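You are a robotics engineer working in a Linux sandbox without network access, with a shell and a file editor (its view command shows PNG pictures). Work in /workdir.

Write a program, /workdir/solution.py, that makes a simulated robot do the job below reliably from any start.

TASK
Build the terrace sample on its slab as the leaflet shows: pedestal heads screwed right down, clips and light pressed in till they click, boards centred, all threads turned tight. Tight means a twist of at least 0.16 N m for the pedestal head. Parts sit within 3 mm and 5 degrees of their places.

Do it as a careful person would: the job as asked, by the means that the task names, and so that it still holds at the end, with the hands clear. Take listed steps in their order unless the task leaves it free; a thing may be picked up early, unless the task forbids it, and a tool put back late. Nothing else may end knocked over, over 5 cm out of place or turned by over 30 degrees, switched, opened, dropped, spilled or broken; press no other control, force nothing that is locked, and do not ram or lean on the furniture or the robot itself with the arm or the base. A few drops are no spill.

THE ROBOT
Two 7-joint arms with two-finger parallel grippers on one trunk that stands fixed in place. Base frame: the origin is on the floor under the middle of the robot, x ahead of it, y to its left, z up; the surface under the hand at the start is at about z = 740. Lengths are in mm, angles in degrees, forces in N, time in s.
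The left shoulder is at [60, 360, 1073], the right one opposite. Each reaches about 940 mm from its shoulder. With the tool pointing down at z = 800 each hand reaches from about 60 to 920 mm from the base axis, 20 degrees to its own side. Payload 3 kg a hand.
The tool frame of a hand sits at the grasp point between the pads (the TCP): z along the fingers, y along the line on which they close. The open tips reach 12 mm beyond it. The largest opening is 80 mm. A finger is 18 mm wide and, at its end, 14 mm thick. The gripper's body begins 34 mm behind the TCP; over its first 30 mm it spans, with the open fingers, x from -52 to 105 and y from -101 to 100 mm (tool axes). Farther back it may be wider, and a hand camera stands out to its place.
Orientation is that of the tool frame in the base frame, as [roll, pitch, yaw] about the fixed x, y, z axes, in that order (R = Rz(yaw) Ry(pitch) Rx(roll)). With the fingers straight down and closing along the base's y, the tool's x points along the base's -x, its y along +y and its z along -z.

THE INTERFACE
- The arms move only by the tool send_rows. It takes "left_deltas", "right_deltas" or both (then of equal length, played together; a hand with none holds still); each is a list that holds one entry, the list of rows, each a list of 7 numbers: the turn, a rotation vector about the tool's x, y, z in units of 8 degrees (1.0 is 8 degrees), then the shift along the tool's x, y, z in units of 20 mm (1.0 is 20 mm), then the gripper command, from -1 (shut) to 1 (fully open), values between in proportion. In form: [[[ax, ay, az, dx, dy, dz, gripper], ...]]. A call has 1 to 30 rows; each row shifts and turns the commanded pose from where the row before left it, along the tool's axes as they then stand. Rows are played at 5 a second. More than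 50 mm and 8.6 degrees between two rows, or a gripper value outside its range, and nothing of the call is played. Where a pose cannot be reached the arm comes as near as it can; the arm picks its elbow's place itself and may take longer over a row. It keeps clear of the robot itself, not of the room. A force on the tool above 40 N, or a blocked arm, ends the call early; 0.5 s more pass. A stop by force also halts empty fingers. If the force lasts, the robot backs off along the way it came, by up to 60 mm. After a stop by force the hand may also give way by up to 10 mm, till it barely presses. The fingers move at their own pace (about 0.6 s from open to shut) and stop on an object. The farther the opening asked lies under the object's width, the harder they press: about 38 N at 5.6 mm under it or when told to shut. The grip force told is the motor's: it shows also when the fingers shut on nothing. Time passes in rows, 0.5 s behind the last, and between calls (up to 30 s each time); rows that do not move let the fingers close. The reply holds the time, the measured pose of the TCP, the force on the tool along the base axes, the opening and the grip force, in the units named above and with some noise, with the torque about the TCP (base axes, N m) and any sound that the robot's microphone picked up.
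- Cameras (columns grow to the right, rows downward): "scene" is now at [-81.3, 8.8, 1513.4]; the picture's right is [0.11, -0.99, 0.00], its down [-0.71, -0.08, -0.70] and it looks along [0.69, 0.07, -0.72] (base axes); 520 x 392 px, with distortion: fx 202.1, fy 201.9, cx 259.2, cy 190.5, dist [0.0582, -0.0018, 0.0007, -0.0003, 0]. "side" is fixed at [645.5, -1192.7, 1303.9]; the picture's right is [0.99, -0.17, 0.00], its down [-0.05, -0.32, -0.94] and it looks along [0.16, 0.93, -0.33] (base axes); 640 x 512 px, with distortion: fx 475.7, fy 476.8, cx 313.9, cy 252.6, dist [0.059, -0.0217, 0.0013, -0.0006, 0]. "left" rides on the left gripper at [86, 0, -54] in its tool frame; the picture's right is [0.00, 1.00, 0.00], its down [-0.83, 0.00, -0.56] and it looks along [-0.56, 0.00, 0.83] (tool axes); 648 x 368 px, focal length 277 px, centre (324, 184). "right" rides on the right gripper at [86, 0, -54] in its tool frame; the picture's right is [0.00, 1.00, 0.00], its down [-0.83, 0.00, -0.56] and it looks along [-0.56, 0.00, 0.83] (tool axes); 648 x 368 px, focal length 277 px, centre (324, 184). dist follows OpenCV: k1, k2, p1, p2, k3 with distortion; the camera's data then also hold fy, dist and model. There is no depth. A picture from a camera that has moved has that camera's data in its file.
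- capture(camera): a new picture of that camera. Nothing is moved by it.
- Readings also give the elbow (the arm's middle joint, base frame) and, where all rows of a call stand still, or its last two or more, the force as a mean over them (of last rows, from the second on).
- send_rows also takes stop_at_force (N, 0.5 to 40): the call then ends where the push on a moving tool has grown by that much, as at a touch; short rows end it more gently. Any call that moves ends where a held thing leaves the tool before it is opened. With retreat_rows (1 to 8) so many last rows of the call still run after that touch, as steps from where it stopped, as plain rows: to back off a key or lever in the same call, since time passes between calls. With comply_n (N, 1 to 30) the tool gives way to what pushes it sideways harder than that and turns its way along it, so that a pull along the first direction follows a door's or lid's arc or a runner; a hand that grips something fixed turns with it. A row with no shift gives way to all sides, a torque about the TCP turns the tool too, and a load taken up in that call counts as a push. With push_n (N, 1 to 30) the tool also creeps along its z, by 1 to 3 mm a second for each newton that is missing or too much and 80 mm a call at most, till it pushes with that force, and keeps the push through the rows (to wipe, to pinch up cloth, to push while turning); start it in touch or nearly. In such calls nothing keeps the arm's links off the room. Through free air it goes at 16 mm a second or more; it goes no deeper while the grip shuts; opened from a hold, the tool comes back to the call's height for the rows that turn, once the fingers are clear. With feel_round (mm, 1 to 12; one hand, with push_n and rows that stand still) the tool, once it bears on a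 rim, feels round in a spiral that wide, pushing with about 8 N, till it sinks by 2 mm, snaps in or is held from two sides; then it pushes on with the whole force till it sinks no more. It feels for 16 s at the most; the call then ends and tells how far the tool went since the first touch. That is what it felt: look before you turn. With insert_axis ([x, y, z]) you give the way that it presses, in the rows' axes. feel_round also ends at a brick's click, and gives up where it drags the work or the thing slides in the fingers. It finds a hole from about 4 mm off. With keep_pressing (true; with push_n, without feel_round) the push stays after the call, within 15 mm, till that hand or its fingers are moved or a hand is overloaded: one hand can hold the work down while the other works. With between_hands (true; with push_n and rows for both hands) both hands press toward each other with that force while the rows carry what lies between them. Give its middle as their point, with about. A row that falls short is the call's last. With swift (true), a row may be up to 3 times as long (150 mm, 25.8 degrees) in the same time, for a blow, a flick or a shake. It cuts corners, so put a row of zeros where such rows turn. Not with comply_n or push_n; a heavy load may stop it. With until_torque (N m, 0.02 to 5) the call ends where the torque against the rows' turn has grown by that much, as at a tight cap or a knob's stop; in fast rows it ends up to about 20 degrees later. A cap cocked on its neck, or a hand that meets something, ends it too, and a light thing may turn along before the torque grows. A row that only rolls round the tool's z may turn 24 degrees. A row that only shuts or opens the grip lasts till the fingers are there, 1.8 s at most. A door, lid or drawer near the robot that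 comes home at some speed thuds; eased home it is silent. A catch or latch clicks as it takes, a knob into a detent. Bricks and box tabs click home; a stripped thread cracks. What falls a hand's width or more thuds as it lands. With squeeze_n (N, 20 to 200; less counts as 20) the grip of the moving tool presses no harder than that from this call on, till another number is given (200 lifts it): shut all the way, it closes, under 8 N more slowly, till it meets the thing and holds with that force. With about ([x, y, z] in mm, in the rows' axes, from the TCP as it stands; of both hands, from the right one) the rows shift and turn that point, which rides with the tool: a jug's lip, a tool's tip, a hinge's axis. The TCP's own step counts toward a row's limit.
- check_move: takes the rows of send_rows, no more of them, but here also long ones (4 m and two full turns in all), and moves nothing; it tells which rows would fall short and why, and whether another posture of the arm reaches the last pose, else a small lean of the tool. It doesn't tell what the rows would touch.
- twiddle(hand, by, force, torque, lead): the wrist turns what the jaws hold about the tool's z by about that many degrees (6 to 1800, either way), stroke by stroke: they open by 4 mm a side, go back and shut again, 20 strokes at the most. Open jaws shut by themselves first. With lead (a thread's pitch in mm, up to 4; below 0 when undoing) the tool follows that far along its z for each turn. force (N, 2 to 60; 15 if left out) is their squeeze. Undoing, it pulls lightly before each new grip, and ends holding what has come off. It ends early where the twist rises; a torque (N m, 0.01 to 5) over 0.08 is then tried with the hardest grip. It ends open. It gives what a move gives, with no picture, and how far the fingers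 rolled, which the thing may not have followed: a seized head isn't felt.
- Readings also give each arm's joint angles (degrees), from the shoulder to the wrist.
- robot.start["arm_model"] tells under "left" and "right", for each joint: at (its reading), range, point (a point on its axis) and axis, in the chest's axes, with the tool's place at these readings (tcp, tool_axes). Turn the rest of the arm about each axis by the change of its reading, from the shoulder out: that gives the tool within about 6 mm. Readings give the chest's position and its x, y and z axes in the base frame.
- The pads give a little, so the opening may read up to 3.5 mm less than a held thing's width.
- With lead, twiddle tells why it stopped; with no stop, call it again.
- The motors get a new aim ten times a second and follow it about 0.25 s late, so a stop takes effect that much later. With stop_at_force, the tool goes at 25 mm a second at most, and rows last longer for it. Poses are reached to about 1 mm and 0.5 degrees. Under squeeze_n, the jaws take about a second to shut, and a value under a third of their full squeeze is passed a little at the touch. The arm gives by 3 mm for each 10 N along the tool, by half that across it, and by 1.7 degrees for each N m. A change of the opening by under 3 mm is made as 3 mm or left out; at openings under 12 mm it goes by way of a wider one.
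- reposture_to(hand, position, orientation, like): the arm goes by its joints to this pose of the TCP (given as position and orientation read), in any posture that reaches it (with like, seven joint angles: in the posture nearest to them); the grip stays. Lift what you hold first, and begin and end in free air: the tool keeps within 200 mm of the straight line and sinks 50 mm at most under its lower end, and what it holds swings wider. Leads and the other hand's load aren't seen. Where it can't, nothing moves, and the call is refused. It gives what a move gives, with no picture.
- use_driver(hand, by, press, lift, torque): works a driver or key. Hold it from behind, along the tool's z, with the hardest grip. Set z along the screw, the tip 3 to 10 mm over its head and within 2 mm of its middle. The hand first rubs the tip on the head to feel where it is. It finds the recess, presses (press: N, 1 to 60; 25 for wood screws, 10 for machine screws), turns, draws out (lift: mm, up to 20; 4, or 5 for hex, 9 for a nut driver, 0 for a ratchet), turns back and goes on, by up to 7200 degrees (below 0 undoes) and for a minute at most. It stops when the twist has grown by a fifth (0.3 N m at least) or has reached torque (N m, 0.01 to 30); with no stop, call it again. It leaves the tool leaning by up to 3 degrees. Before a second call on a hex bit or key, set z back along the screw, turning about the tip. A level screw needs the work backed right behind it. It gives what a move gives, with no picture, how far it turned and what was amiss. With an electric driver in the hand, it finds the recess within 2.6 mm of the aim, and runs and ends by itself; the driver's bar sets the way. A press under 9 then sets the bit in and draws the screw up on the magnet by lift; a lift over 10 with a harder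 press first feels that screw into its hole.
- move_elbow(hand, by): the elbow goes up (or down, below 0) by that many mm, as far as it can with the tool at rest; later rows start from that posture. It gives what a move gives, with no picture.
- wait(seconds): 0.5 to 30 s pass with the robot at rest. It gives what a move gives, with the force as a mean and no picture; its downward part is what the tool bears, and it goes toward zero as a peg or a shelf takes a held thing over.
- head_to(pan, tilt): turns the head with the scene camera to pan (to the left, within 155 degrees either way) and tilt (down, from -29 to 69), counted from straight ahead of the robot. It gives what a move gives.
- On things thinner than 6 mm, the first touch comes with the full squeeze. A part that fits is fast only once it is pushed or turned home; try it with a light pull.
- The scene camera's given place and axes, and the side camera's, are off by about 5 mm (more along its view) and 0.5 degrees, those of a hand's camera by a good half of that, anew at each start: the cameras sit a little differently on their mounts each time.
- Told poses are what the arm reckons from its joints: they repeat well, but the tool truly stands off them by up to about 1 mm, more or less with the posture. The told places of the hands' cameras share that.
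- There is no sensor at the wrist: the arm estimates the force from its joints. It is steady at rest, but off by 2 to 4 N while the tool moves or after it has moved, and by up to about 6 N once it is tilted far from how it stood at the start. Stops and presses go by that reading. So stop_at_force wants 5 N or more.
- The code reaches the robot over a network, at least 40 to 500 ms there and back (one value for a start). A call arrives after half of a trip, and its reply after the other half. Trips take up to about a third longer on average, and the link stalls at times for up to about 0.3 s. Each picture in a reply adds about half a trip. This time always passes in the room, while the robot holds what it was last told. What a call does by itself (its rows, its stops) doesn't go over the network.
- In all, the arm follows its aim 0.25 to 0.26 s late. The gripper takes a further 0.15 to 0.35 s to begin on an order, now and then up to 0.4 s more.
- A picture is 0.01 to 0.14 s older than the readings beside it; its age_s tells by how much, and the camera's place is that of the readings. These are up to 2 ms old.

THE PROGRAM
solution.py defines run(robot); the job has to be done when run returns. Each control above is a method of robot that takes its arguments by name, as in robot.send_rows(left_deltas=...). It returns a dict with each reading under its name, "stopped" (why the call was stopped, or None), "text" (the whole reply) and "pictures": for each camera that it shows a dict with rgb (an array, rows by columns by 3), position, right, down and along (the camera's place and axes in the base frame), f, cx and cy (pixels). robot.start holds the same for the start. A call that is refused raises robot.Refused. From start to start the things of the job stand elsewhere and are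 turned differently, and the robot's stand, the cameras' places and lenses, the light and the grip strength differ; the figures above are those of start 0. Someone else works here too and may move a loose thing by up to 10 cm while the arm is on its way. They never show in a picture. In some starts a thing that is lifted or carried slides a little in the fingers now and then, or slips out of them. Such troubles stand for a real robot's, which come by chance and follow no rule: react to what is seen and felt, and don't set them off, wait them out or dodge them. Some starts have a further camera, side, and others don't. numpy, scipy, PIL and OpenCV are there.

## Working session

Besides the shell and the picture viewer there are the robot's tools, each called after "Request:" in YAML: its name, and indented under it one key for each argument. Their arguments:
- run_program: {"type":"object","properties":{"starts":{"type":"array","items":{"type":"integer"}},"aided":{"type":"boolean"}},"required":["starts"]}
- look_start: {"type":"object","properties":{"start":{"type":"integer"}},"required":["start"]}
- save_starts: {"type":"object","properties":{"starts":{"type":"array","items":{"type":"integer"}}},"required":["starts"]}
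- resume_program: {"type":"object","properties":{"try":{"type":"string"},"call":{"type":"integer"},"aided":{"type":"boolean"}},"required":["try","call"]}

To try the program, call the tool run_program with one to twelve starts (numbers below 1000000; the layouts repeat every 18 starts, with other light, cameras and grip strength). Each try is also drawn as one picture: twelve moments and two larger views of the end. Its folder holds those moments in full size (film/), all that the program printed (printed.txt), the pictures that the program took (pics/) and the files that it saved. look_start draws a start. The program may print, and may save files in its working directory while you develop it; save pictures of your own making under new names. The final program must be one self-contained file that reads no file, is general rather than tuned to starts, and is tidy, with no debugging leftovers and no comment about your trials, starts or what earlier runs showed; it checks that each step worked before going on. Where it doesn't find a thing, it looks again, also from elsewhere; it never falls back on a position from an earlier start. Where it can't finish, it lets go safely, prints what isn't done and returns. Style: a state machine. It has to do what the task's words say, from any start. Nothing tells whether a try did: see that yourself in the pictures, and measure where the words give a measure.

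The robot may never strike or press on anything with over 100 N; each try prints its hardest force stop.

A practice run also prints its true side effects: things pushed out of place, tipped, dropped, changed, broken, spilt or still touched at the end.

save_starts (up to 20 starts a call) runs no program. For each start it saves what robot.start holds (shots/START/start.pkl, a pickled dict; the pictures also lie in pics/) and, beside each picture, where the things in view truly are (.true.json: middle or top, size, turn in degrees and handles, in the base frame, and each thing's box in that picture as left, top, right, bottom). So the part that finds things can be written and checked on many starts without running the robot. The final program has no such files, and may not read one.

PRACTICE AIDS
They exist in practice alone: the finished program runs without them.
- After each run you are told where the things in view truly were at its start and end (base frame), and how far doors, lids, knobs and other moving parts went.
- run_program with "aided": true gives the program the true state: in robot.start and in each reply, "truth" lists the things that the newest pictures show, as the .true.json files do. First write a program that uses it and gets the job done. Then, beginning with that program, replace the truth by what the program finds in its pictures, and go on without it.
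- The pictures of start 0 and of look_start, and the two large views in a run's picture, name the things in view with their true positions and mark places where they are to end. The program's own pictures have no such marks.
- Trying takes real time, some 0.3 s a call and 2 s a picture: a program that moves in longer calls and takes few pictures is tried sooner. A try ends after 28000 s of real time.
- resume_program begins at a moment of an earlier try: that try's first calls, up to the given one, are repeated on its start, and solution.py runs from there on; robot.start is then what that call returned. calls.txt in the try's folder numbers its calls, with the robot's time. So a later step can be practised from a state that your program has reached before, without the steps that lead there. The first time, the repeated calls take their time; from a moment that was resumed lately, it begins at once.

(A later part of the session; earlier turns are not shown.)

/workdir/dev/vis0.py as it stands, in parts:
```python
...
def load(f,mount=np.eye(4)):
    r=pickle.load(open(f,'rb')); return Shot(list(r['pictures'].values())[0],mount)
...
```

```bash
cd /workdir; ls; ls dev tmp runs; cat dev/p1_geometry.py; cat dev/vis0.py
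```

```text
dev
pics
runs
shots
solution.py
start0
tmp
dev:
e1.py
e2.py
e3.py
e4.py
e5.py
e6.py
e7.py
geo.py
lib0.py
lib1.py
mont.py
p1_geometry.py
vis0.py

runs:
002_start0
003_start0
004_start0
005_start0
005_start6
006_start0
007_start0
008_start0
008_start4
008_start6

tmp:
cal.py
cal_left.png
cal_right.png
geo2.py
m.py
m_left.png
m_right.png
m_scene.png
mount_start0_left.npy
mount_start0_right.npy
mount_start6_left.npy
mount_start6_right.npy
v.png
v1.png
v2.png
v3.png
import math
from dataclasses import dataclass, field

import cv2
import numpy as np
from scipy.spatial.transform import Rotation

# ---------------------------------------------------------------- poses (4 x 4 matrices; mm and degrees)

UP = np.array([0.0, 0.0, 1.0])
DOWN = np.diag([-1.0, 1.0, -1.0])      # fingers straight down, camera on the robot's side


def pose(p=(0, 0, 0), axes=None):
    T = np.eye(4)
    T[:3, 3] = p
    if axes is not None:
        T[:3, :3] = axes
    return T


def shift(x=0.0, y=0.0, z=0.0):
    return pose((x, y, z))


def turn(axis, degrees):
    """Rotation matrix about 'x', 'y', 'z' or a vector."""
    axis = np.eye(3)["xyz".index(axis)] if isinstance(axis, str) else unit(axis)
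    return Rotation.from_rotvec(axis * degrees, degrees=True).as_matrix()


def spin(axis, degrees):
    return pose(axes=turn(axis, degrees))


def twist(x):
    """The pose of a shift x[:3] and a rotation vector x[3:]."""
    return pose(x[:3], Rotation.from_rotvec(np.array(x[3:], float), degrees=True).as_matrix())


def rotation_vector(axes):
    return Rotation.from_matrix(axes).as_rotvec(degrees=True)


def inverse(T):
    return pose(-T[:3, :3].T @ T[:3, 3], T[:3, :3].T)


def apply(T, points):
    return np.asarray(points, float) @ T[:3, :3].T + T[:3, 3]


def norm(v):
    return float(np.linalg.norm(v))


def unit(v):
    return np.asarray(v, float) / max(norm(v), 1e-9)


def wrap(degrees, period=360.0):
    return (degrees + period / 2) % period - period / 2


def heading(v):
    return math.degrees(math.atan2(v[1], v[0]))


def tilt(T):
    """The angle between a part's own z and the vertical."""
    return math.degrees(math.acos(np.clip(T[2, 2], -1, 1)))


def flat(x, y, z, yaw=0.0):
    return pose((x, y, z), turn("z", yaw))
from p1_geometry import *
import pickle
def ring(r,z,x=0,y=0,n=48):
    a=np.linspace(0,2*np.pi,n,endpoint=False)
    return np.column_stack([x+r*np.cos(a),y+r*np.sin(a),np.full(n,float(z))])
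def lathe(profile,x=0,y=0,n=48): return np.vstack([ring(r,z,x,y,n) for r,z in profile])
MAPS={'dark':(-1/3,-1/3,-1/3),'red':(1,-1,0),'blue':(-.5,-.5,1),'yellow':(0,1,-1),'green':(-1,1,0),'wood':(1,0,-1),'notwood':(-1,0,1),'bright':(1/3,1/3,1/3)}
class Shot:
    def __init__(s,pic,mount=np.eye(4)):
        rgb=pic['rgb'].astype(np.float32)
        lum=rgb.mean(2); grey=(np.ptp(rgb,axis=2)<0.25*lum)&(lum>np.percentile(lum,50))
        s.rgb=rgb/np.median(rgb[grey],axis=0); s.raw=pic['rgb']
        ax=Rotation.from_matrix(np.column_stack([pic['right'],pic['down'],pic['along']])).as_matrix()
        s.told=pose(pic['position'],ax); s.cam=s.told@mount
        s.f=pic['f']; s.c=np.array([pic['cx']-.5,pic['cy']-.5]); s.m={}
    def map(s,n):
        if n not in s.m: s.m[n]=s.rgb@np.float32(MAPS[n])
        return s.m[n]
    def px(s,P): return s.c+s.f*P[...,:2]/np.maximum(P[...,2:],1)
def load(f,mount=np.eye(4)):
    r=pickle.load(open(f,'rb')); return Shot(list(r['pictures'].values())[0],mount)
def silhouette(shot,T,pts,spacing=3.):
    P=apply(T,pts)
    if P[:,2].min()<15: return np.zeros((0,3)),np.zeros((0,2)),np.zeros((0,2)),np.zeros(0)
    uv=shot.px(P); h=cv2.convexHull(uv.astype(np.float32),returnPoints=False)[:,0]
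    h=np.append(h,h[0]); seg=np.diff(uv[h],axis=0); ln=np.linalg.norm(seg,axis=1); cum=np.append(0,np.cumsum(ln))
    t=np.linspace(0,cum[-1],int(np.clip(cum[-1]/spacing,12,200)),endpoint=False)
    k=np.searchsorted(cum,t,'right')-1; w=((t-cum[k])/ln[k])[:,None]
    Q=pts[h[k]]*(1-w)+pts[h[k+1]]*w
    n=np.column_stack([seg[k,1],-seg[k,0]])/ln[k,None]
    return Q,shot.px(apply(T,Q)),n,h[k]+w[:,0]*0
def edges(img,uv,n,reach,least):
    t=np.arange(-reach-2,reach+2.01,.5,dtype=np.float32)
    tan=np.column_stack([-n[:,1],n[:,0]])
    prof=0
    for o in(-1,0,1):
        g=(uv[:,None]+o*tan[:,None]+t[None,:,None]*n[:,None]).astype(np.float32)
        prof=prof+cv2.remap(img,g[...,0],g[...,1],cv2.INTER_LINEAR,borderValue=np.nan)/3
    d=(prof[:,:-6]+prof[:,1:-5]+prof[:,2:-4]-prof[:,4:-2]-prof[:,5:-1]-prof[:,6:])/3; t=t[3:-3]
    ok=np.isfinite(d).all(1); d=np.nan_to_num(d)
    peak=(d[:,1:-1]>=d[:,:-2])&(d[:,1:-1]>d[:,2:])
    k=np.argmax(d[:,1:-1]*peak*np.exp(-.5*(t[1:-1]/(reach+1))**2),1)+1; i=np.arange(len(k))
    a,b,c=d[i,k-1],d[i,k],d[i,k+1]
    off=t[k]+.25*(a-c)/np.minimum(a-2*b+c,-1e-6)
    return off,ok&(b>least)&peak[i,k-1]
def gfit(shots,model,place,x0,sigma,reaches=(8,5,3,2,2),draw=None):
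    """offline: model(x)-> list of (pts,map,least); place(x,shot)->T"""
    from scipy.optimize import least_squares
    x=np.array(x0,float)
    for reach in reaches:
        obs=[]
        for s in shots:
            T=place(x,s)
            for j,(pts,m,least) in enumerate(model(x)):
                P=apply(T,pts)
                if P[:,2].min()<15: continue
                uv=s.px(P); h=cv2.convexHull(uv.astype(np.float32),returnPoints=False)[:,0]
                h=np.append(h,h[0]); seg=np.diff(uv[h],axis=0); ln=np.linalg.norm(seg,axis=1); cum=np.append(0,np.cumsum(ln))
                t=np.linspace(0,cum[-1],int(np.clip(cum[-1]/3,12,200)),endpoint=False)
                k=np.searchsorted(cum,t,'right')-1; w=((t-cum[k])/ln[k])[:,None]
                n=np.column_stack([seg[k,1],-seg[k,0]])/ln[k,None]
                q=s.px(apply(T,pts[h[k]]*(1-w)+pts[h[k+1]]*w))
                off,ok=edges(s.map(m),q,n,reach,least)
                if ok.sum(): obs.append((s,j,h[k][ok],h[k+1][ok],w[ok],(q+n*off[:,None])[ok],n[ok]))
        def res(x,split=False):
            M=model(x); Ts={id(s):place(x,s) for s in shots}
            r=[((s.px(apply(Ts[id(s)],M[j][0][a]*(1-w)+M[j][0][b]*w))-e)*n).sum(1) for s,j,a,b,w,e,n in obs]
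            return r if split else np.concatenate(r+[(x-x0)/np.array(sigma)*.5])
        x=least_squares(res,x,loss='cauchy',f_scale=max(.4,reach/4),x_scale='jac',max_nfev=12).x
    r=res(x,True); ra=np.concatenate(r)
    print('n',len(ra),'mad',np.median(abs(ra)).round(3),'inl',(abs(ra)<.7).mean().round(2))
    if draw:
        ims=[]
        for s in shots:
            im=cv2.resize(s.raw[:,:,::-1],None,fx=2,fy=2,interpolation=cv2.INTER_CUBIC)
            for (s2,j,a,b,w,e,n),rr in zip(obs,r):
                if s2 is s:
                    for p,v in zip(e,rr): cv2.circle(im,tuple(np.round(p*2+.5).astype(int).tolist()),1,(0,255,0) if abs(v)<.7 else (0,0,255),-1)
            ims.append(im[::-1,::-1])
        while len(ims)%2: ims.append(ims[0]*0)
        cv2.imwrite(draw,np.vstack([np.hstack(ims[i:i+2]) for i in range(0,min(len(ims),4),2)]))
    return x
```

```bash
cd /workdir; cat dev/lib1.py; cat tmp/cal.py; cat dev/e7.py; cat dev/mont.py; ls runs/008_start0
```

```text
import numpy as np, cv2, pickle, time
from scipy.spatial.transform import Rotation as Rot
np.set_printoptions(precision=1, suppress=True, linewidth=200)
DOWN = np.diag([-1.0, 1.0, -1.0])
def Rz(a): return Rot.from_euler('z', a, degrees=True).as_matrix()
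def Ry(a): return Rot.from_euler('y', a, degrees=True).as_matrix()
def Rx(a): return Rot.from_euler('x', a, degrees=True).as_matrix()

class Arm:
    def __init__(s, robot, side, st):
        s.robot, s.side, s.st = robot, side, st
        s.grip = st['r'][side+'_width']/40-1
        s.sync()
    def sync(s): s.cp, s.cR = s.p, s.R
    @property
    def r(s): return s.st['r']
    @property
    def p(s): return np.array(s.r[s.side+'_position'], float)
    @property
    def R(s): return Rot.from_euler('xyz', s.r[s.side+'_orientation'], degrees=True).as_matrix()
    @property
    def F(s): return np.array(s.r[s.side+'_force'], float)
    @property
    def w(s): return s.r[s.side+'_width']
    def show(s, tag):
        r=s.r; print(tag, 't',r['clock'], s.p, r[s.side+'_orientation'], 'F',s.F, 'T', r[s.side+'_wrist_torque'], 'w', s.w, r[s.side+'_grasp_force'], 'J7', r[s.side+'_joint angles'][6],
            [l for l in r['text'].split('\n') if not l.startswith(('left_','right_','chest','head p','clock','left joints','right joints'))] or '')
    def rows(s, p1, R1, step=45., astep=8.):
        p0, R0 = s.cp, s.cR
        p1 = np.array(p1, float)
        rv = Rot.from_matrix(R0.T @ R1).as_rotvec(degrees=True)
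        n = max(1, int(np.ceil(max(np.linalg.norm(p1-p0)/step, np.linalg.norm(rv)/astep))))
        out = []; R = R0
        for i in range(n):
            d = R.T @ (p1-p0)/n
            out.append([*(rv/n/8), *(d/20), s.grip])
            R = R @ Rot.from_rotvec(rv/n, degrees=True).as_matrix()
        return [[float(x) for x in r] for r in out]
    def send(s, rows, **kw):
        for i in range(0, len(rows), 30):
            r = s.robot.send_rows(**{s.side+'_deltas': [rows[i:i+30]]}, **kw)
            s.st['r'] = r
            for row in rows[i:i+30]:
                s.cp = s.cp + s.cR @ (np.array(row[3:6])*20); s.cR = s.cR @ Rot.from_rotvec(np.array(row[:3])*8, degrees=True).as_matrix()
            if r['stopped'] or 'push_n' in kw or 'comply_n' in kw or 'short' in r['text']:
                s.sync()
            if r['stopped']: break
        return r
    def move(s, p, R=None, width=None, step=45., astep=8., rest=0, quiet=False, **kw):
        if width is not None: s.grip = width/40-1
        R = s.cR if R is None else R
        r = s.send(s.rows(p, R, step, astep)+[[0,0,0,0,0,0,s.grip]]*rest, **kw)
        if not quiet or r['stopped']: s.show(f'move {s.side} {np.array(p,float)}')
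        return r
    def still(s, n=1, width=None, **kw):
        if width is not None: s.grip = width/40-1
        return s.send([[0,0,0,0,0,0,s.grip]]*n, **kw)
    def wait(s, t=0.5): s.st['r'] = s.robot.wait(seconds=t)
    def pic(s, name=None):
        r = s.robot.capture(camera=s.side)
        pc = r['pictures'][s.side]
        if name:
            cv2.imwrite(name+'.png', pc['rgb'][:,:,::-1])
            r['readings'] = {k:v for k,v in s.r.items() if k!='pictures'}
            pickle.dump(r, open(name+'.pkl','wb'))
        return pc
    def look(s, target, dist, R, name=None):
        cam = np.array(target, float) - dist * R @ np.array([-0.5613,0,0.8277])
        s.move(cam - R @ np.array([86,0,-54.]), R, rest=3)
        return s.pic(name)
def truth(robot, name):
    return [t for t in robot.start['truth'] if name in t['name']]
import sys; sys.path.insert(0,'dev')
from vis0 import *
np.set_printoptions(precision=2,suppress=True,linewidth=200)
for run,c in (('005_start0',(715,60,-4)),('005_start6',(754,62,-2))):
  for side in('left','right'):
    shots=[load(f'runs/{run}/{side}{k}.pkl') for k in range(8)]
    def model(x):
        a,b,rs,z0,rb,zb,lx,lw,lh,zs=x[10:]
        M=[]
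        for sx in(-1,1):
            for sy in(-1,1):
                M.append((lathe([(rs,z0),(rs,50.5),(rs-2,53)],sx*a,sy*b),'yellow',.15))
                M.append((lathe([(rb,zs),(rb,zb)],sx*a,sy*b),'dark',.12))
        M.append((np.array([[lx+i*lh,j*lw,zs] for i in(-1,1) for j in(-1,1)]),'green',.1))
        return M
    def place(x,s): return inverse(s.told@twist(x[:6]))@flat(*x[6:10])
    x0=[0]*6+[c[0],c[1],740,c[2]]+[87,80,14.5,38,39,18,-118,28,10,14]
    x=gfit(shots,model,place,np.array(x0,float),[5]*3+[1]*3+[20,20,5,5]+[10]*10,reaches=(12,8,5,3,2,2),draw=f'tmp/cal_{side}.png')
    print(run,side,'mount',x[:6],'slab',x[6:10],'geo',x[10:])
    np.save(f'tmp/mount_{run[4:]}_{side}.npy',x[:6])
import sys, io
def run(robot):
    out=sys.stdout; sys.stdout=open('log.txt','w')
    try: run2(robot)
    finally: sys.stdout.close(); sys.stdout=out
def near(robot,name,p):
    return min(truth(robot,name),key=lambda t:np.hypot(t['centre'][0]-p[0],t['centre'][1]-p[1]))
def run2(robot):
    st = {'r': robot.start}
    L, R = Arm(robot,'left',st), Arm(robot,'right',st)
    slab=truth(robot,'slab')[0]; sx=slab['centre'][0]
    def pick(A,p,G,w,up=70):
        p=np.array(p,float)
        A.move(p+[0,0,80],G,width=w,rest=1,quiet=True); A.move(p,G,step=20,rest=1,quiet=True); A.still(1,width=0); A.show('shut'); A.move(p+[0,0,up],step=20,rest=1)
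    if sx==715:
        L.move([560,400,1000],DOWN,quiet=True)
        pick(R,[710,-286.5,753.5],DOWN,56); R.pic('pad'); R.move([710,-286.5,756],step=20,quiet=True); R.still(1,width=56); R.move([710,-286.5,850],quiet=True)
        pick(R,[614.5,-293.5,765.5],DOWN,46); R.pic('light')
        R.move([680,-20,850],quiet=True); R.move([700,40,850],rest=2,quiet=True); R.pic('light2'); R.move([614.5,-293.5,850],quiet=True)
        R.move([614.5,-293.5,778],step=20,rest=2,quiet=True); R.move([614.5,-293.5,760],step=2,stop_at_force=6);R.still(1,width=46); R.move([614.5,-293.5,900],quiet=True); R.move([560,-400,1000],quiet=True)
        pick(L,[563,-149.5,766],Rz(-40)@DOWN,32); L.pic('clip')
        L.move([600,0,880],quiet=True); L.move([851.2,347.3,830],DOWN,rest=3); L.pic('clip_hover')
        L.move([851.2,347.3,790],step=15,rest=2)
        L.move([851.2,347.3,770],step=1.5,stop_at_force=6)
        for k in range(9):
            L.send([[0,0,0,0,0,1.5/20,-1]]+[[0]*6+[-1]]*0); L.show('press')
        L.pic('clip_in'); L.move(L.p+[0,0,0]); L.still(1,width=32); L.move([840,347,850],rest=2); L.pic('clip_done')
        pick(L,[682,361,762],Rz(-96)@DOWN,70); L.pic('board'); L.move([682,361,764],step=20); L.still(1,width=70); L.move([682,361,850])
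    if sx==740:
        L.move([560,400,1000],DOWN,quiet=True)
        j=near(robot,'joist',(931,-218)); c=np.array(j['centre']); n=Rz(j['yaw'])[:,0]
        G=Rz(j['yaw'])@Ry(-31)@DOWN
        p=c-n*6; p[2]=800
        R.move([760,-250,950],G,width=60); R.move(p+[-40,0,50],G); R.move(p,G,step=20,rest=2); R.pic('drag0')
        R.move(p-[0,0,35],step=2,stop_at_force=6); R.move(R.cp-[0,0,3])
        for k in range(2):
            R.move(R.cp-n*15,step=4)
        R.pic('drag1'); R.move(R.cp+[-20,0,50],rest=2); R.pic('drag2'); print(near(robot,'joist',(931,-218)), [t for t in robot.capture(camera='right')['truth'] if 'aluminium' in t['name']])
        R.move([600,-300,1000],DOWN,quiet=True)
        j=near(robot,'joist',(857,349)); c=np.array(j['centre']); c[2]=764
        pick(L,c,Rz(j['yaw']-90)@Rx(-8)@DOWN,52); L.pic('joist'); print([t for t in robot.capture(camera='left')['truth'] if 'aluminium' in t['name']])
        L.move(c+[0,0,2],step=15); L.still(1,width=52); L.move(c+[0,0,70],rest=2); L.pic('joist2')
    if sx==754:
        L.move([560,400,1000],DOWN,quiet=True)
        T=lambda x,y:np.array([753.4,62.2,0])+Rz(-1.6)@np.array([x,y,0])
        p=T(-88,-80)+[0,0,781]
        R.move(p+[0,0,70],DOWN,width=60,rest=1); R.move(p,step=20,rest=1); R.still(1,width=0); R.show('shut')
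        for k in range(4):
            R.move(R.cp+[-15,0,0],step=5)
        R.pic('pull'); print([t for t in robot.capture(camera='right')['truth'] if 'slab' in t['name']])
        R.move(R.p); R.still(1,width=60); R.move(R.cp+[0,0,90]); 
        t=[t for t in robot.capture(camera='right')['truth'] if 'slab' in t['name']][0]; c=np.array(t['centre']); c[2]=0; Y=Rz(t['yaw']+90)
        G=Y@Ry(-12)@DOWN; p=c+Y@np.array([-152,0,757.])
        R.move(p+[-30,0,110],G,width=80); R.move(p,step=20,rest=1); R.pic('push0')
        for k in range(4): R.move(R.cp+Y[:,0]*16,step=5)
        R.pic('push1'); R.move(R.cp+[-20,0,10]); R.move(R.cp+[0,0,100])
import sys, cv2, numpy as np
# mont.py out scale cols files...
out,sc,cols=sys.argv[1],float(sys.argv[2]),int(sys.argv[3])
ims=[]
for f in sys.argv[4:]:
    a=cv2.imread(f)[::-1,::-1]
    a=cv2.resize(a,None,fx=sc,fy=sc,interpolation=cv2.INTER_CUBIC if sc>1 else cv2.INTER_AREA).copy()
    cv2.putText(a,f.split('/')[-1],(4,a.shape[0]-6),0,0.5,(0,255,255),1)
    ims.append(a)
while len(ims)%cols: ims.append(np.zeros_like(ims[0]))
cv2.imwrite(out,np.vstack([np.hstack(ims[i:i+cols]) for i in range(0,len(ims),cols)]))
board.pkl
board.png
calls.txt
clip.pkl
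clip.png
clip_done.pkl
clip_done.png
clip_hover.pkl
clip_hover.png
clip_in.pkl
clip_in.png
film
film.png
light.pkl
light.png
light2.pkl
light2.png
log.txt
pad.pkl
pad.png
pics
printed.txt
solution.py
```

```bash
cd /workdir; R=runs/008_start0; python dev/mont.py tmp/v.png 1.3 2 $R/pad.png $R/light.png $R/light2.png $R/clip.png $R/clip_hover.png $R/clip_in.png $R/clip_done.png $R/board.png; cat $R/log.txt | cut -c1-260 | tail -40
```

```text
move right [ 710.  -286.5  753.5] t 5.6 [ 710.  -285.8  758.3] [179.9, 0.0, -180.0] F [ 0.8 -1.5  1.2] T [0.2, 0.02, 0.08] w 56.0 0.1 J7 7.9 ['stops so far: 1, the hardest at 63 N', 'stopped in row 6 (right hand): the force on the tool passed its limit at 63 N
shut t 7.4 [ 709.8 -285.7  758.2] [179.8, 0.0, 180.0] F [ 0.6 -1.5  0.9] T [0.22, 0.0, 0.08] w 38.4 38.1 J7 7.9 ['stops so far: 1, the hardest at 63 N']
move right [ 710.  -286.5  823.5] t 9.0 [ 710.3 -286.2  823.6] [179.8, -0.1, 180.0] F [ 0.5 -0.3  1.4] T [0.2, -0.04, 0.13] w 38.4 38.1 J7 7.6 ['stops so far: 1, the hardest at 63 N']
shut t 17.7 [ 614.6 -293.   765.3] [-179.7, -0.1, -179.9] F [-2.  -0.9 -0.1] T [0.06, -0.24, 0.18] w 30.4 38.2 J7 9.0 ['stops so far: 1, the hardest at 63 N']
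move right [ 614.5 -293.5  835.5] t 19.3 [ 614.8 -293.3  836.1] [-179.7, -0.1, -179.9] F [ 0.8 -0.1 -0.6] T [-0.02, 0.07, 0.05] w 30.4 37.1 J7 8.4 ['stops so far: 1, the hardest at 63 N']
move right [ 614.5 -293.5  760. ] t 29.6 [ 615.1 -292.6  766.6] [-179.7, -0.1, -179.9] F [-1.2  0.5  3.3] T [0.08, 0.07, 0.06] w 30.4 38.0 J7 8.7 ['stops so far: 1, the hardest at 63 N', "stopped in row 9 (right hand): the force on the tool changed by as much 
shut t 40.0 [ 562.3 -149.5  766.7] [-180.0, 0.0, 140.0] F [0.8 0.2 1.5] T [-0.14, 0.22, -0.09] w 16.8 37.9 J7 13.4 ['stops so far: 1, the hardest at 63 N']
move left [ 563.  -149.5  836. ] t 41.6 [ 563.  -149.2  836.5] [-180.0, 0.0, 140.0] F [ 0.4 -0.8  1.3] T [-0.02, 0.08, -0.08] w 16.4 38.1 J7 12.7 ['stops so far: 1, the hardest at 63 N']
move left [851.2 347.3 830. ] t 46.4 [851.9 347.7 830.7] [179.9, -0.1, 179.8] F [ 0.5 -0.7  0.3] T [0.0, 0.14, -0.12] w 16.4 37.7 J7 1.3 ['stops so far: 1, the hardest at 63 N']
move left [851.2 347.3 790. ] t 48.2 [851.4 346.7 790.9] [180.0, -0.1, 179.8] F [0.7 0.7 1.3] T [-0.18, 0.19, 0.05] w 16.4 37.9 J7 1.3 ['stops so far: 1, the hardest at 63 N']
move left [851.2 347.3 770. ] t 51.1 [852.  346.7 780.3] [180.0, -0.1, 179.8] F [ 0.6 -0.2  1.9] T [-0.09, 0.21, -0.15] w 16.4 37.8 J7 1.3 ['stops so far: 1, the hardest at 63 N', "stopped in row 12 (left hand): the force on the tool changed by as much as was 
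press t 51.9 [851.2 346.8 780.1] [180.0, 0.0, 179.8] F [0.3 0.5 4.4] T [-0.02, 0.24, -0.17] w 16.4 38.2 J7 1.3 ['stops so far: 1, the hardest at 63 N']
press t 52.8 [851.7 346.7 780. ] [180.0, 0.0, 179.8] F [0.3 0.9 5.9] T [-0.07, 0.28, -0.15] w 16.4 38.1 J7 1.3 ['stops so far: 1, the hardest at 63 N']
press t 53.6 [852.4 347.  779.9] [179.9, 0.1, 179.8] F [0.  0.6 8.9] T [-0.07, 0.25, -0.13] w 16.4 38.2 J7 1.3 ['stops so far: 1, the hardest at 63 N']
press t 54.4 [852.4 346.9 779.8] [179.9, 0.1, 179.8] F [-1.   0.7 10.3] T [-0.06, 0.27, -0.13] w 16.4 38.0 J7 1.3 ['stops so far: 1, the hardest at 63 N']
press t 55.2 [852.4 346.9 779.8] [179.9, 0.1, 179.8] F [-2.7  0.6 12.3] T [-0.08, 0.31, -0.13] w 16.4 38.0 J7 1.3 ['stops so far: 1, the hardest at 63 N']
press t 56.0 [852.1 346.9 778.9] [179.9, 0.2, 179.8] F [-4.2  0.7 15.2] T [-0.01, 0.37, -0.1] w 16.4 37.9 J7 1.3 ['heard: snap', 'stops so far: 1, the hardest at 63 N']
press t 56.8 [852.2 346.9 778.9] [179.9, 0.2, 179.8] F [-4.5  0.6 16.2] T [-0.02, 0.43, -0.07] w 16.4 38.5 J7 1.3 ['stops so far: 1, the hardest at 63 N']
press t 57.6 [853.4 346.8 778.8] [179.9, 0.3, 179.8] F [-5.4  0.5 19.1] T [-0.04, 0.35, -0.06] w 16.4 38.6 J7 1.3 ['stops so far: 1, the hardest at 63 N']
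press t 58.4 [853.4 346.8 778.7] [180.0, 0.4, 179.8] F [-4.3 -1.3 20.1] T [-0.06, 0.36, -0.07] w 16.4 37.9 J7 1.2 ['stops so far: 1, the hardest at 63 N']
move left [853.4 346.8 778.7] t 59.4 [852.9 347.1 778.7] [-180.0, 0.0, 179.8] F [ 0.  -1.4  1.4] T [0.06, 0.28, -0.12] w 16.4 37.9 J7 1.3 ['stops so far: 1, the hardest at 63 N']
move left [840. 347. 850.] t 62.0 [838.6 347.6 849.4] [-180.0, -0.1, 179.8] F [ 0.  -1.1  1.2] T [0.03, 0.07, -0.05] w 32.4 0.0 J7 1.4 ['stops so far: 1, the hardest at 63 N']
shut t 69.0 [680.8 361.1 760.6] [179.7, 0.0, 84.3] F [ 1.5 -0.8  3.4] T [0.41, 0.36, 0.1] w 57.6 37.7 J7 -82.4 ['stops so far: 1, the hardest at 63 N']
move left [682. 361. 832.] t 70.6 [680.8 360.9 830.7] [179.7, 0.0, 84.3] F [0.6 0.  0. ] T [0.09, 0.1, -0.08] w 57.6 38.2 J7 -84.5 ['stops so far: 1, the hardest at 63 N']
move left [682. 361. 764.] t 72.2 [681.  361.  763.5] [179.7, 0.0, 84.3] F [ 1.3 -0.4  0.7] T [0.06, 0.16, -0.16] w 57.6 38.5 J7 -82.4 ['stops so far: 1, the hardest at 63 N']
move left [682. 361. 850.] t 74.5 [681.  361.3 849.1] [179.8, 0.0, 84.2] F [ 0.6 -1.   0.4] T [-0.03, 0.08, -0.09] w 69.6 0.1 J7 -85.2 ['stops so far: 1, the hardest at 63 N']
```

View /workdir/tmp/v.png

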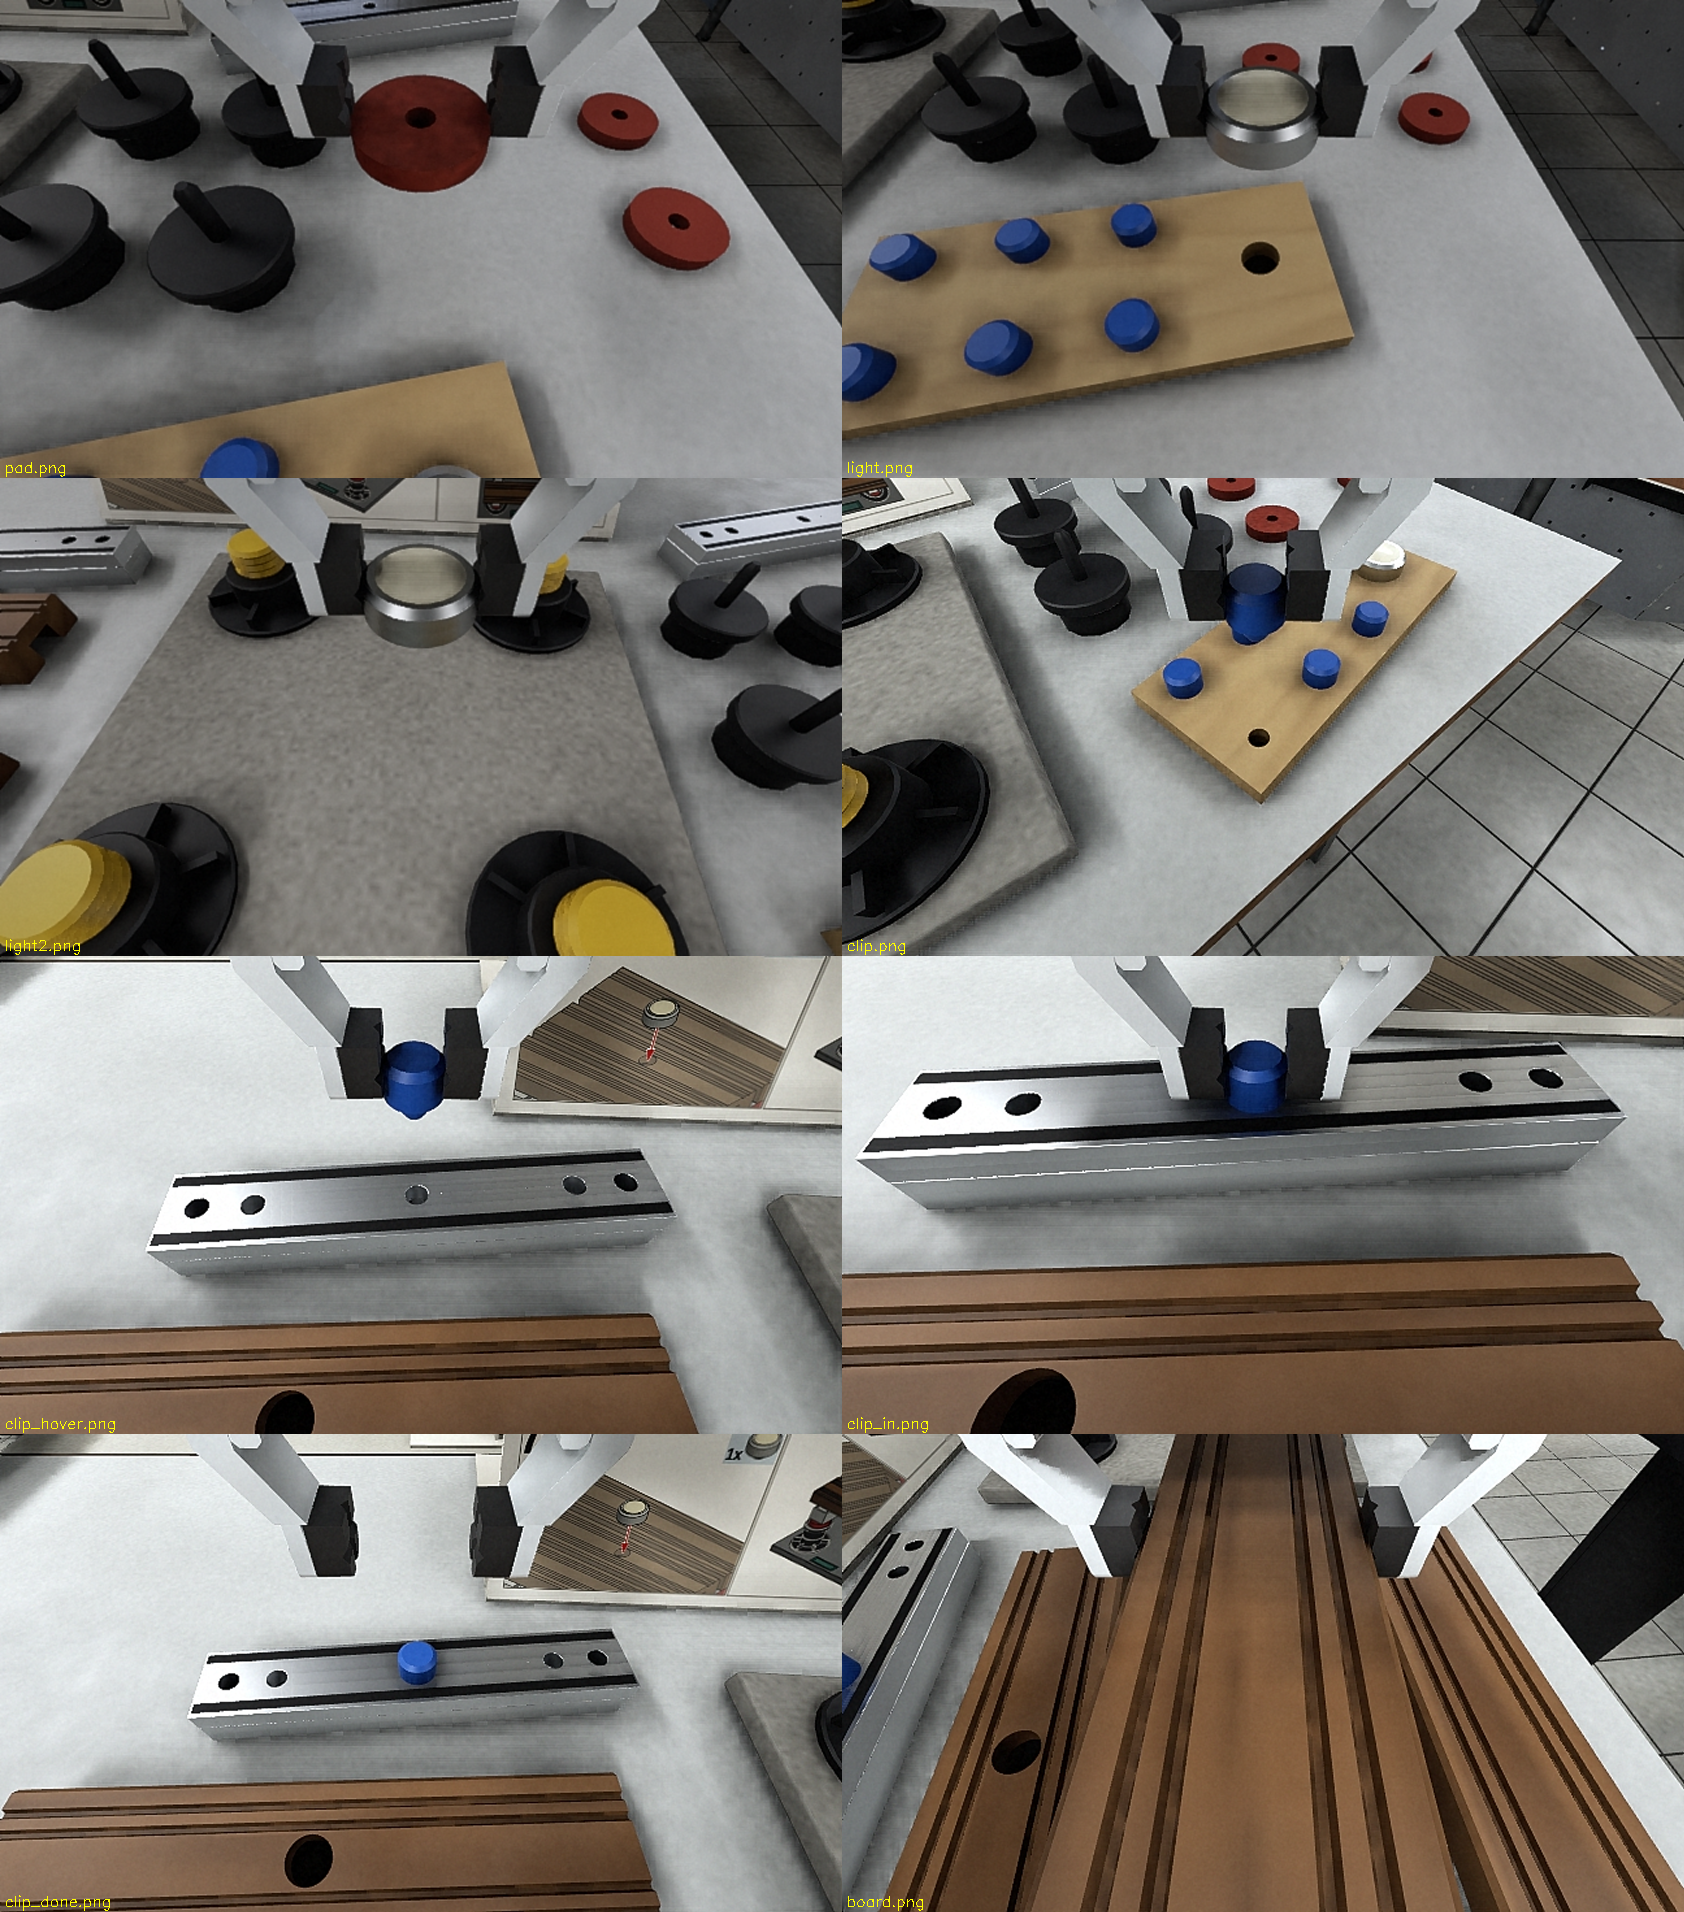

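```bash
cd /workdir; python - <<'E'
import pickle
s=pickle.load(open('shots/0/start.pkl','rb'))
print(s.keys())
for t in s.get('truth',[]): print(t)
import json,glob
print(glob.glob('shots/0/*'),glob.glob('shots/0/pics/*'))
print(s['arm_model']['left'])
print(s['text'][:1500])
E
```

```text
dict_keys(['stopped', 'text', 'clock', 'left_position', 'left_orientation', 'left_force', 'left_wrist_torque', 'left_width', 'left_grasp_force', 'left_joint angles', 'left_elbow', 'right_position', 'right_orientation', 'right_force', 'right_wrist_torque', 'right_width', 'right_grasp_force', 'right_joint angles', 'right_elbow', 'chest position', 'chest axes', 'head pan, tilt', 'pictures', 'arm_model'])
['shots/0/start.pkl', 'shots/0/pics'] ['shots/0/pics/000_scene.png', 'shots/0/pics/000_left.json', 'shots/0/pics/000_left.png', 'shots/0/pics/000_side.true.json', 'shots/0/pics/000_scene.json', 'shots/0/pics/000_scene.true.json', 'shots/0/pics/000_right.true.json', 'shots/0/pics/000_right.png', 'shots/0/pics/000_left.true.json', 'shots/0/pics/000_side.json', 'shots/0/pics/000_right.json', 'shots/0/pics/000_side.png']
{'at': [10.34, 12.49, 5.54, 109.48, -1.41, 58.14, 16.52], 'range': [[-164.0, 164.0], [-99.0, 99.0], [-164.0, 164.0], [6.0, 174.0], [-164.0, 164.0], [-33.0, 179.0], [-209.0, 119.0]], 'point': [[60.0, 360.0, 0.0], [60.0, 360.0, 0.0], [127.2, 347.7, 308.5], [204.7, 325.5, 290.8], [559.6, 222.5, 157.9], [559.6, 222.5, 157.9], [643.9, 197.5, 50.8]], 'axis': [[0.0, 0.0, -1.0], [0.1795, 0.9838, 0.0], [-0.2127, 0.0388, -0.9763], [0.2715, 0.9622, -0.0209], [-0.814, 0.2411, 0.5284], [0.2841, 0.9588, 0.0001], [0.0007, -0.0003, 1.0]], 'slides': [False, False, False, False, False, False, False], 'tcp': [643.8, 197.5, -49.2], 'tool_axes': [[-1.0, -0.0002, 0.0007], [-0.0002, 1.0, 0.0003],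 [-0.0007, 0.0003, -1.0]]}
clock: 0.0
left_position: [643.6, 197.5, 1023.7]
left_orientation: [-180.0, 0.0, 180.0]
left_force: [0.0, 0.0, 0.0]
left_wrist_torque: [0.0, 0.0, 0.0]
left_width: 80.0
left_grasp_force: 0.0
left_joint angles: [10.3, 12.5, 5.5, 109.5, -1.4, 58.1, 16.5]
left_elbow: [205.1, 326.1, 1364.0]
right_position: [534.8, -246.3, 1056.2]
right_orientation: [-180.0, 0.0, -180.0]
right_force: [0.0, 0.0, 0.0]
right_wrist_torque: [0.0, 0.0, 0.0]
right_width: 80.0
right_grasp_force: 0.2
right_joint angles: [7.7, -9.2, 5.6, 131.3, 1.1, 57.8, 12.7]
right_elbow: [89.0, -348.0, 1398.0]
chest position: [0.1, -0.1, 1072.9]
chest axes: [[1.0, 0.0, 0.0], [0.0, 1.0, 0.0], [0.0, 0.0, 1.0]]
head pan, tilt: [6.1, 45.8]
```

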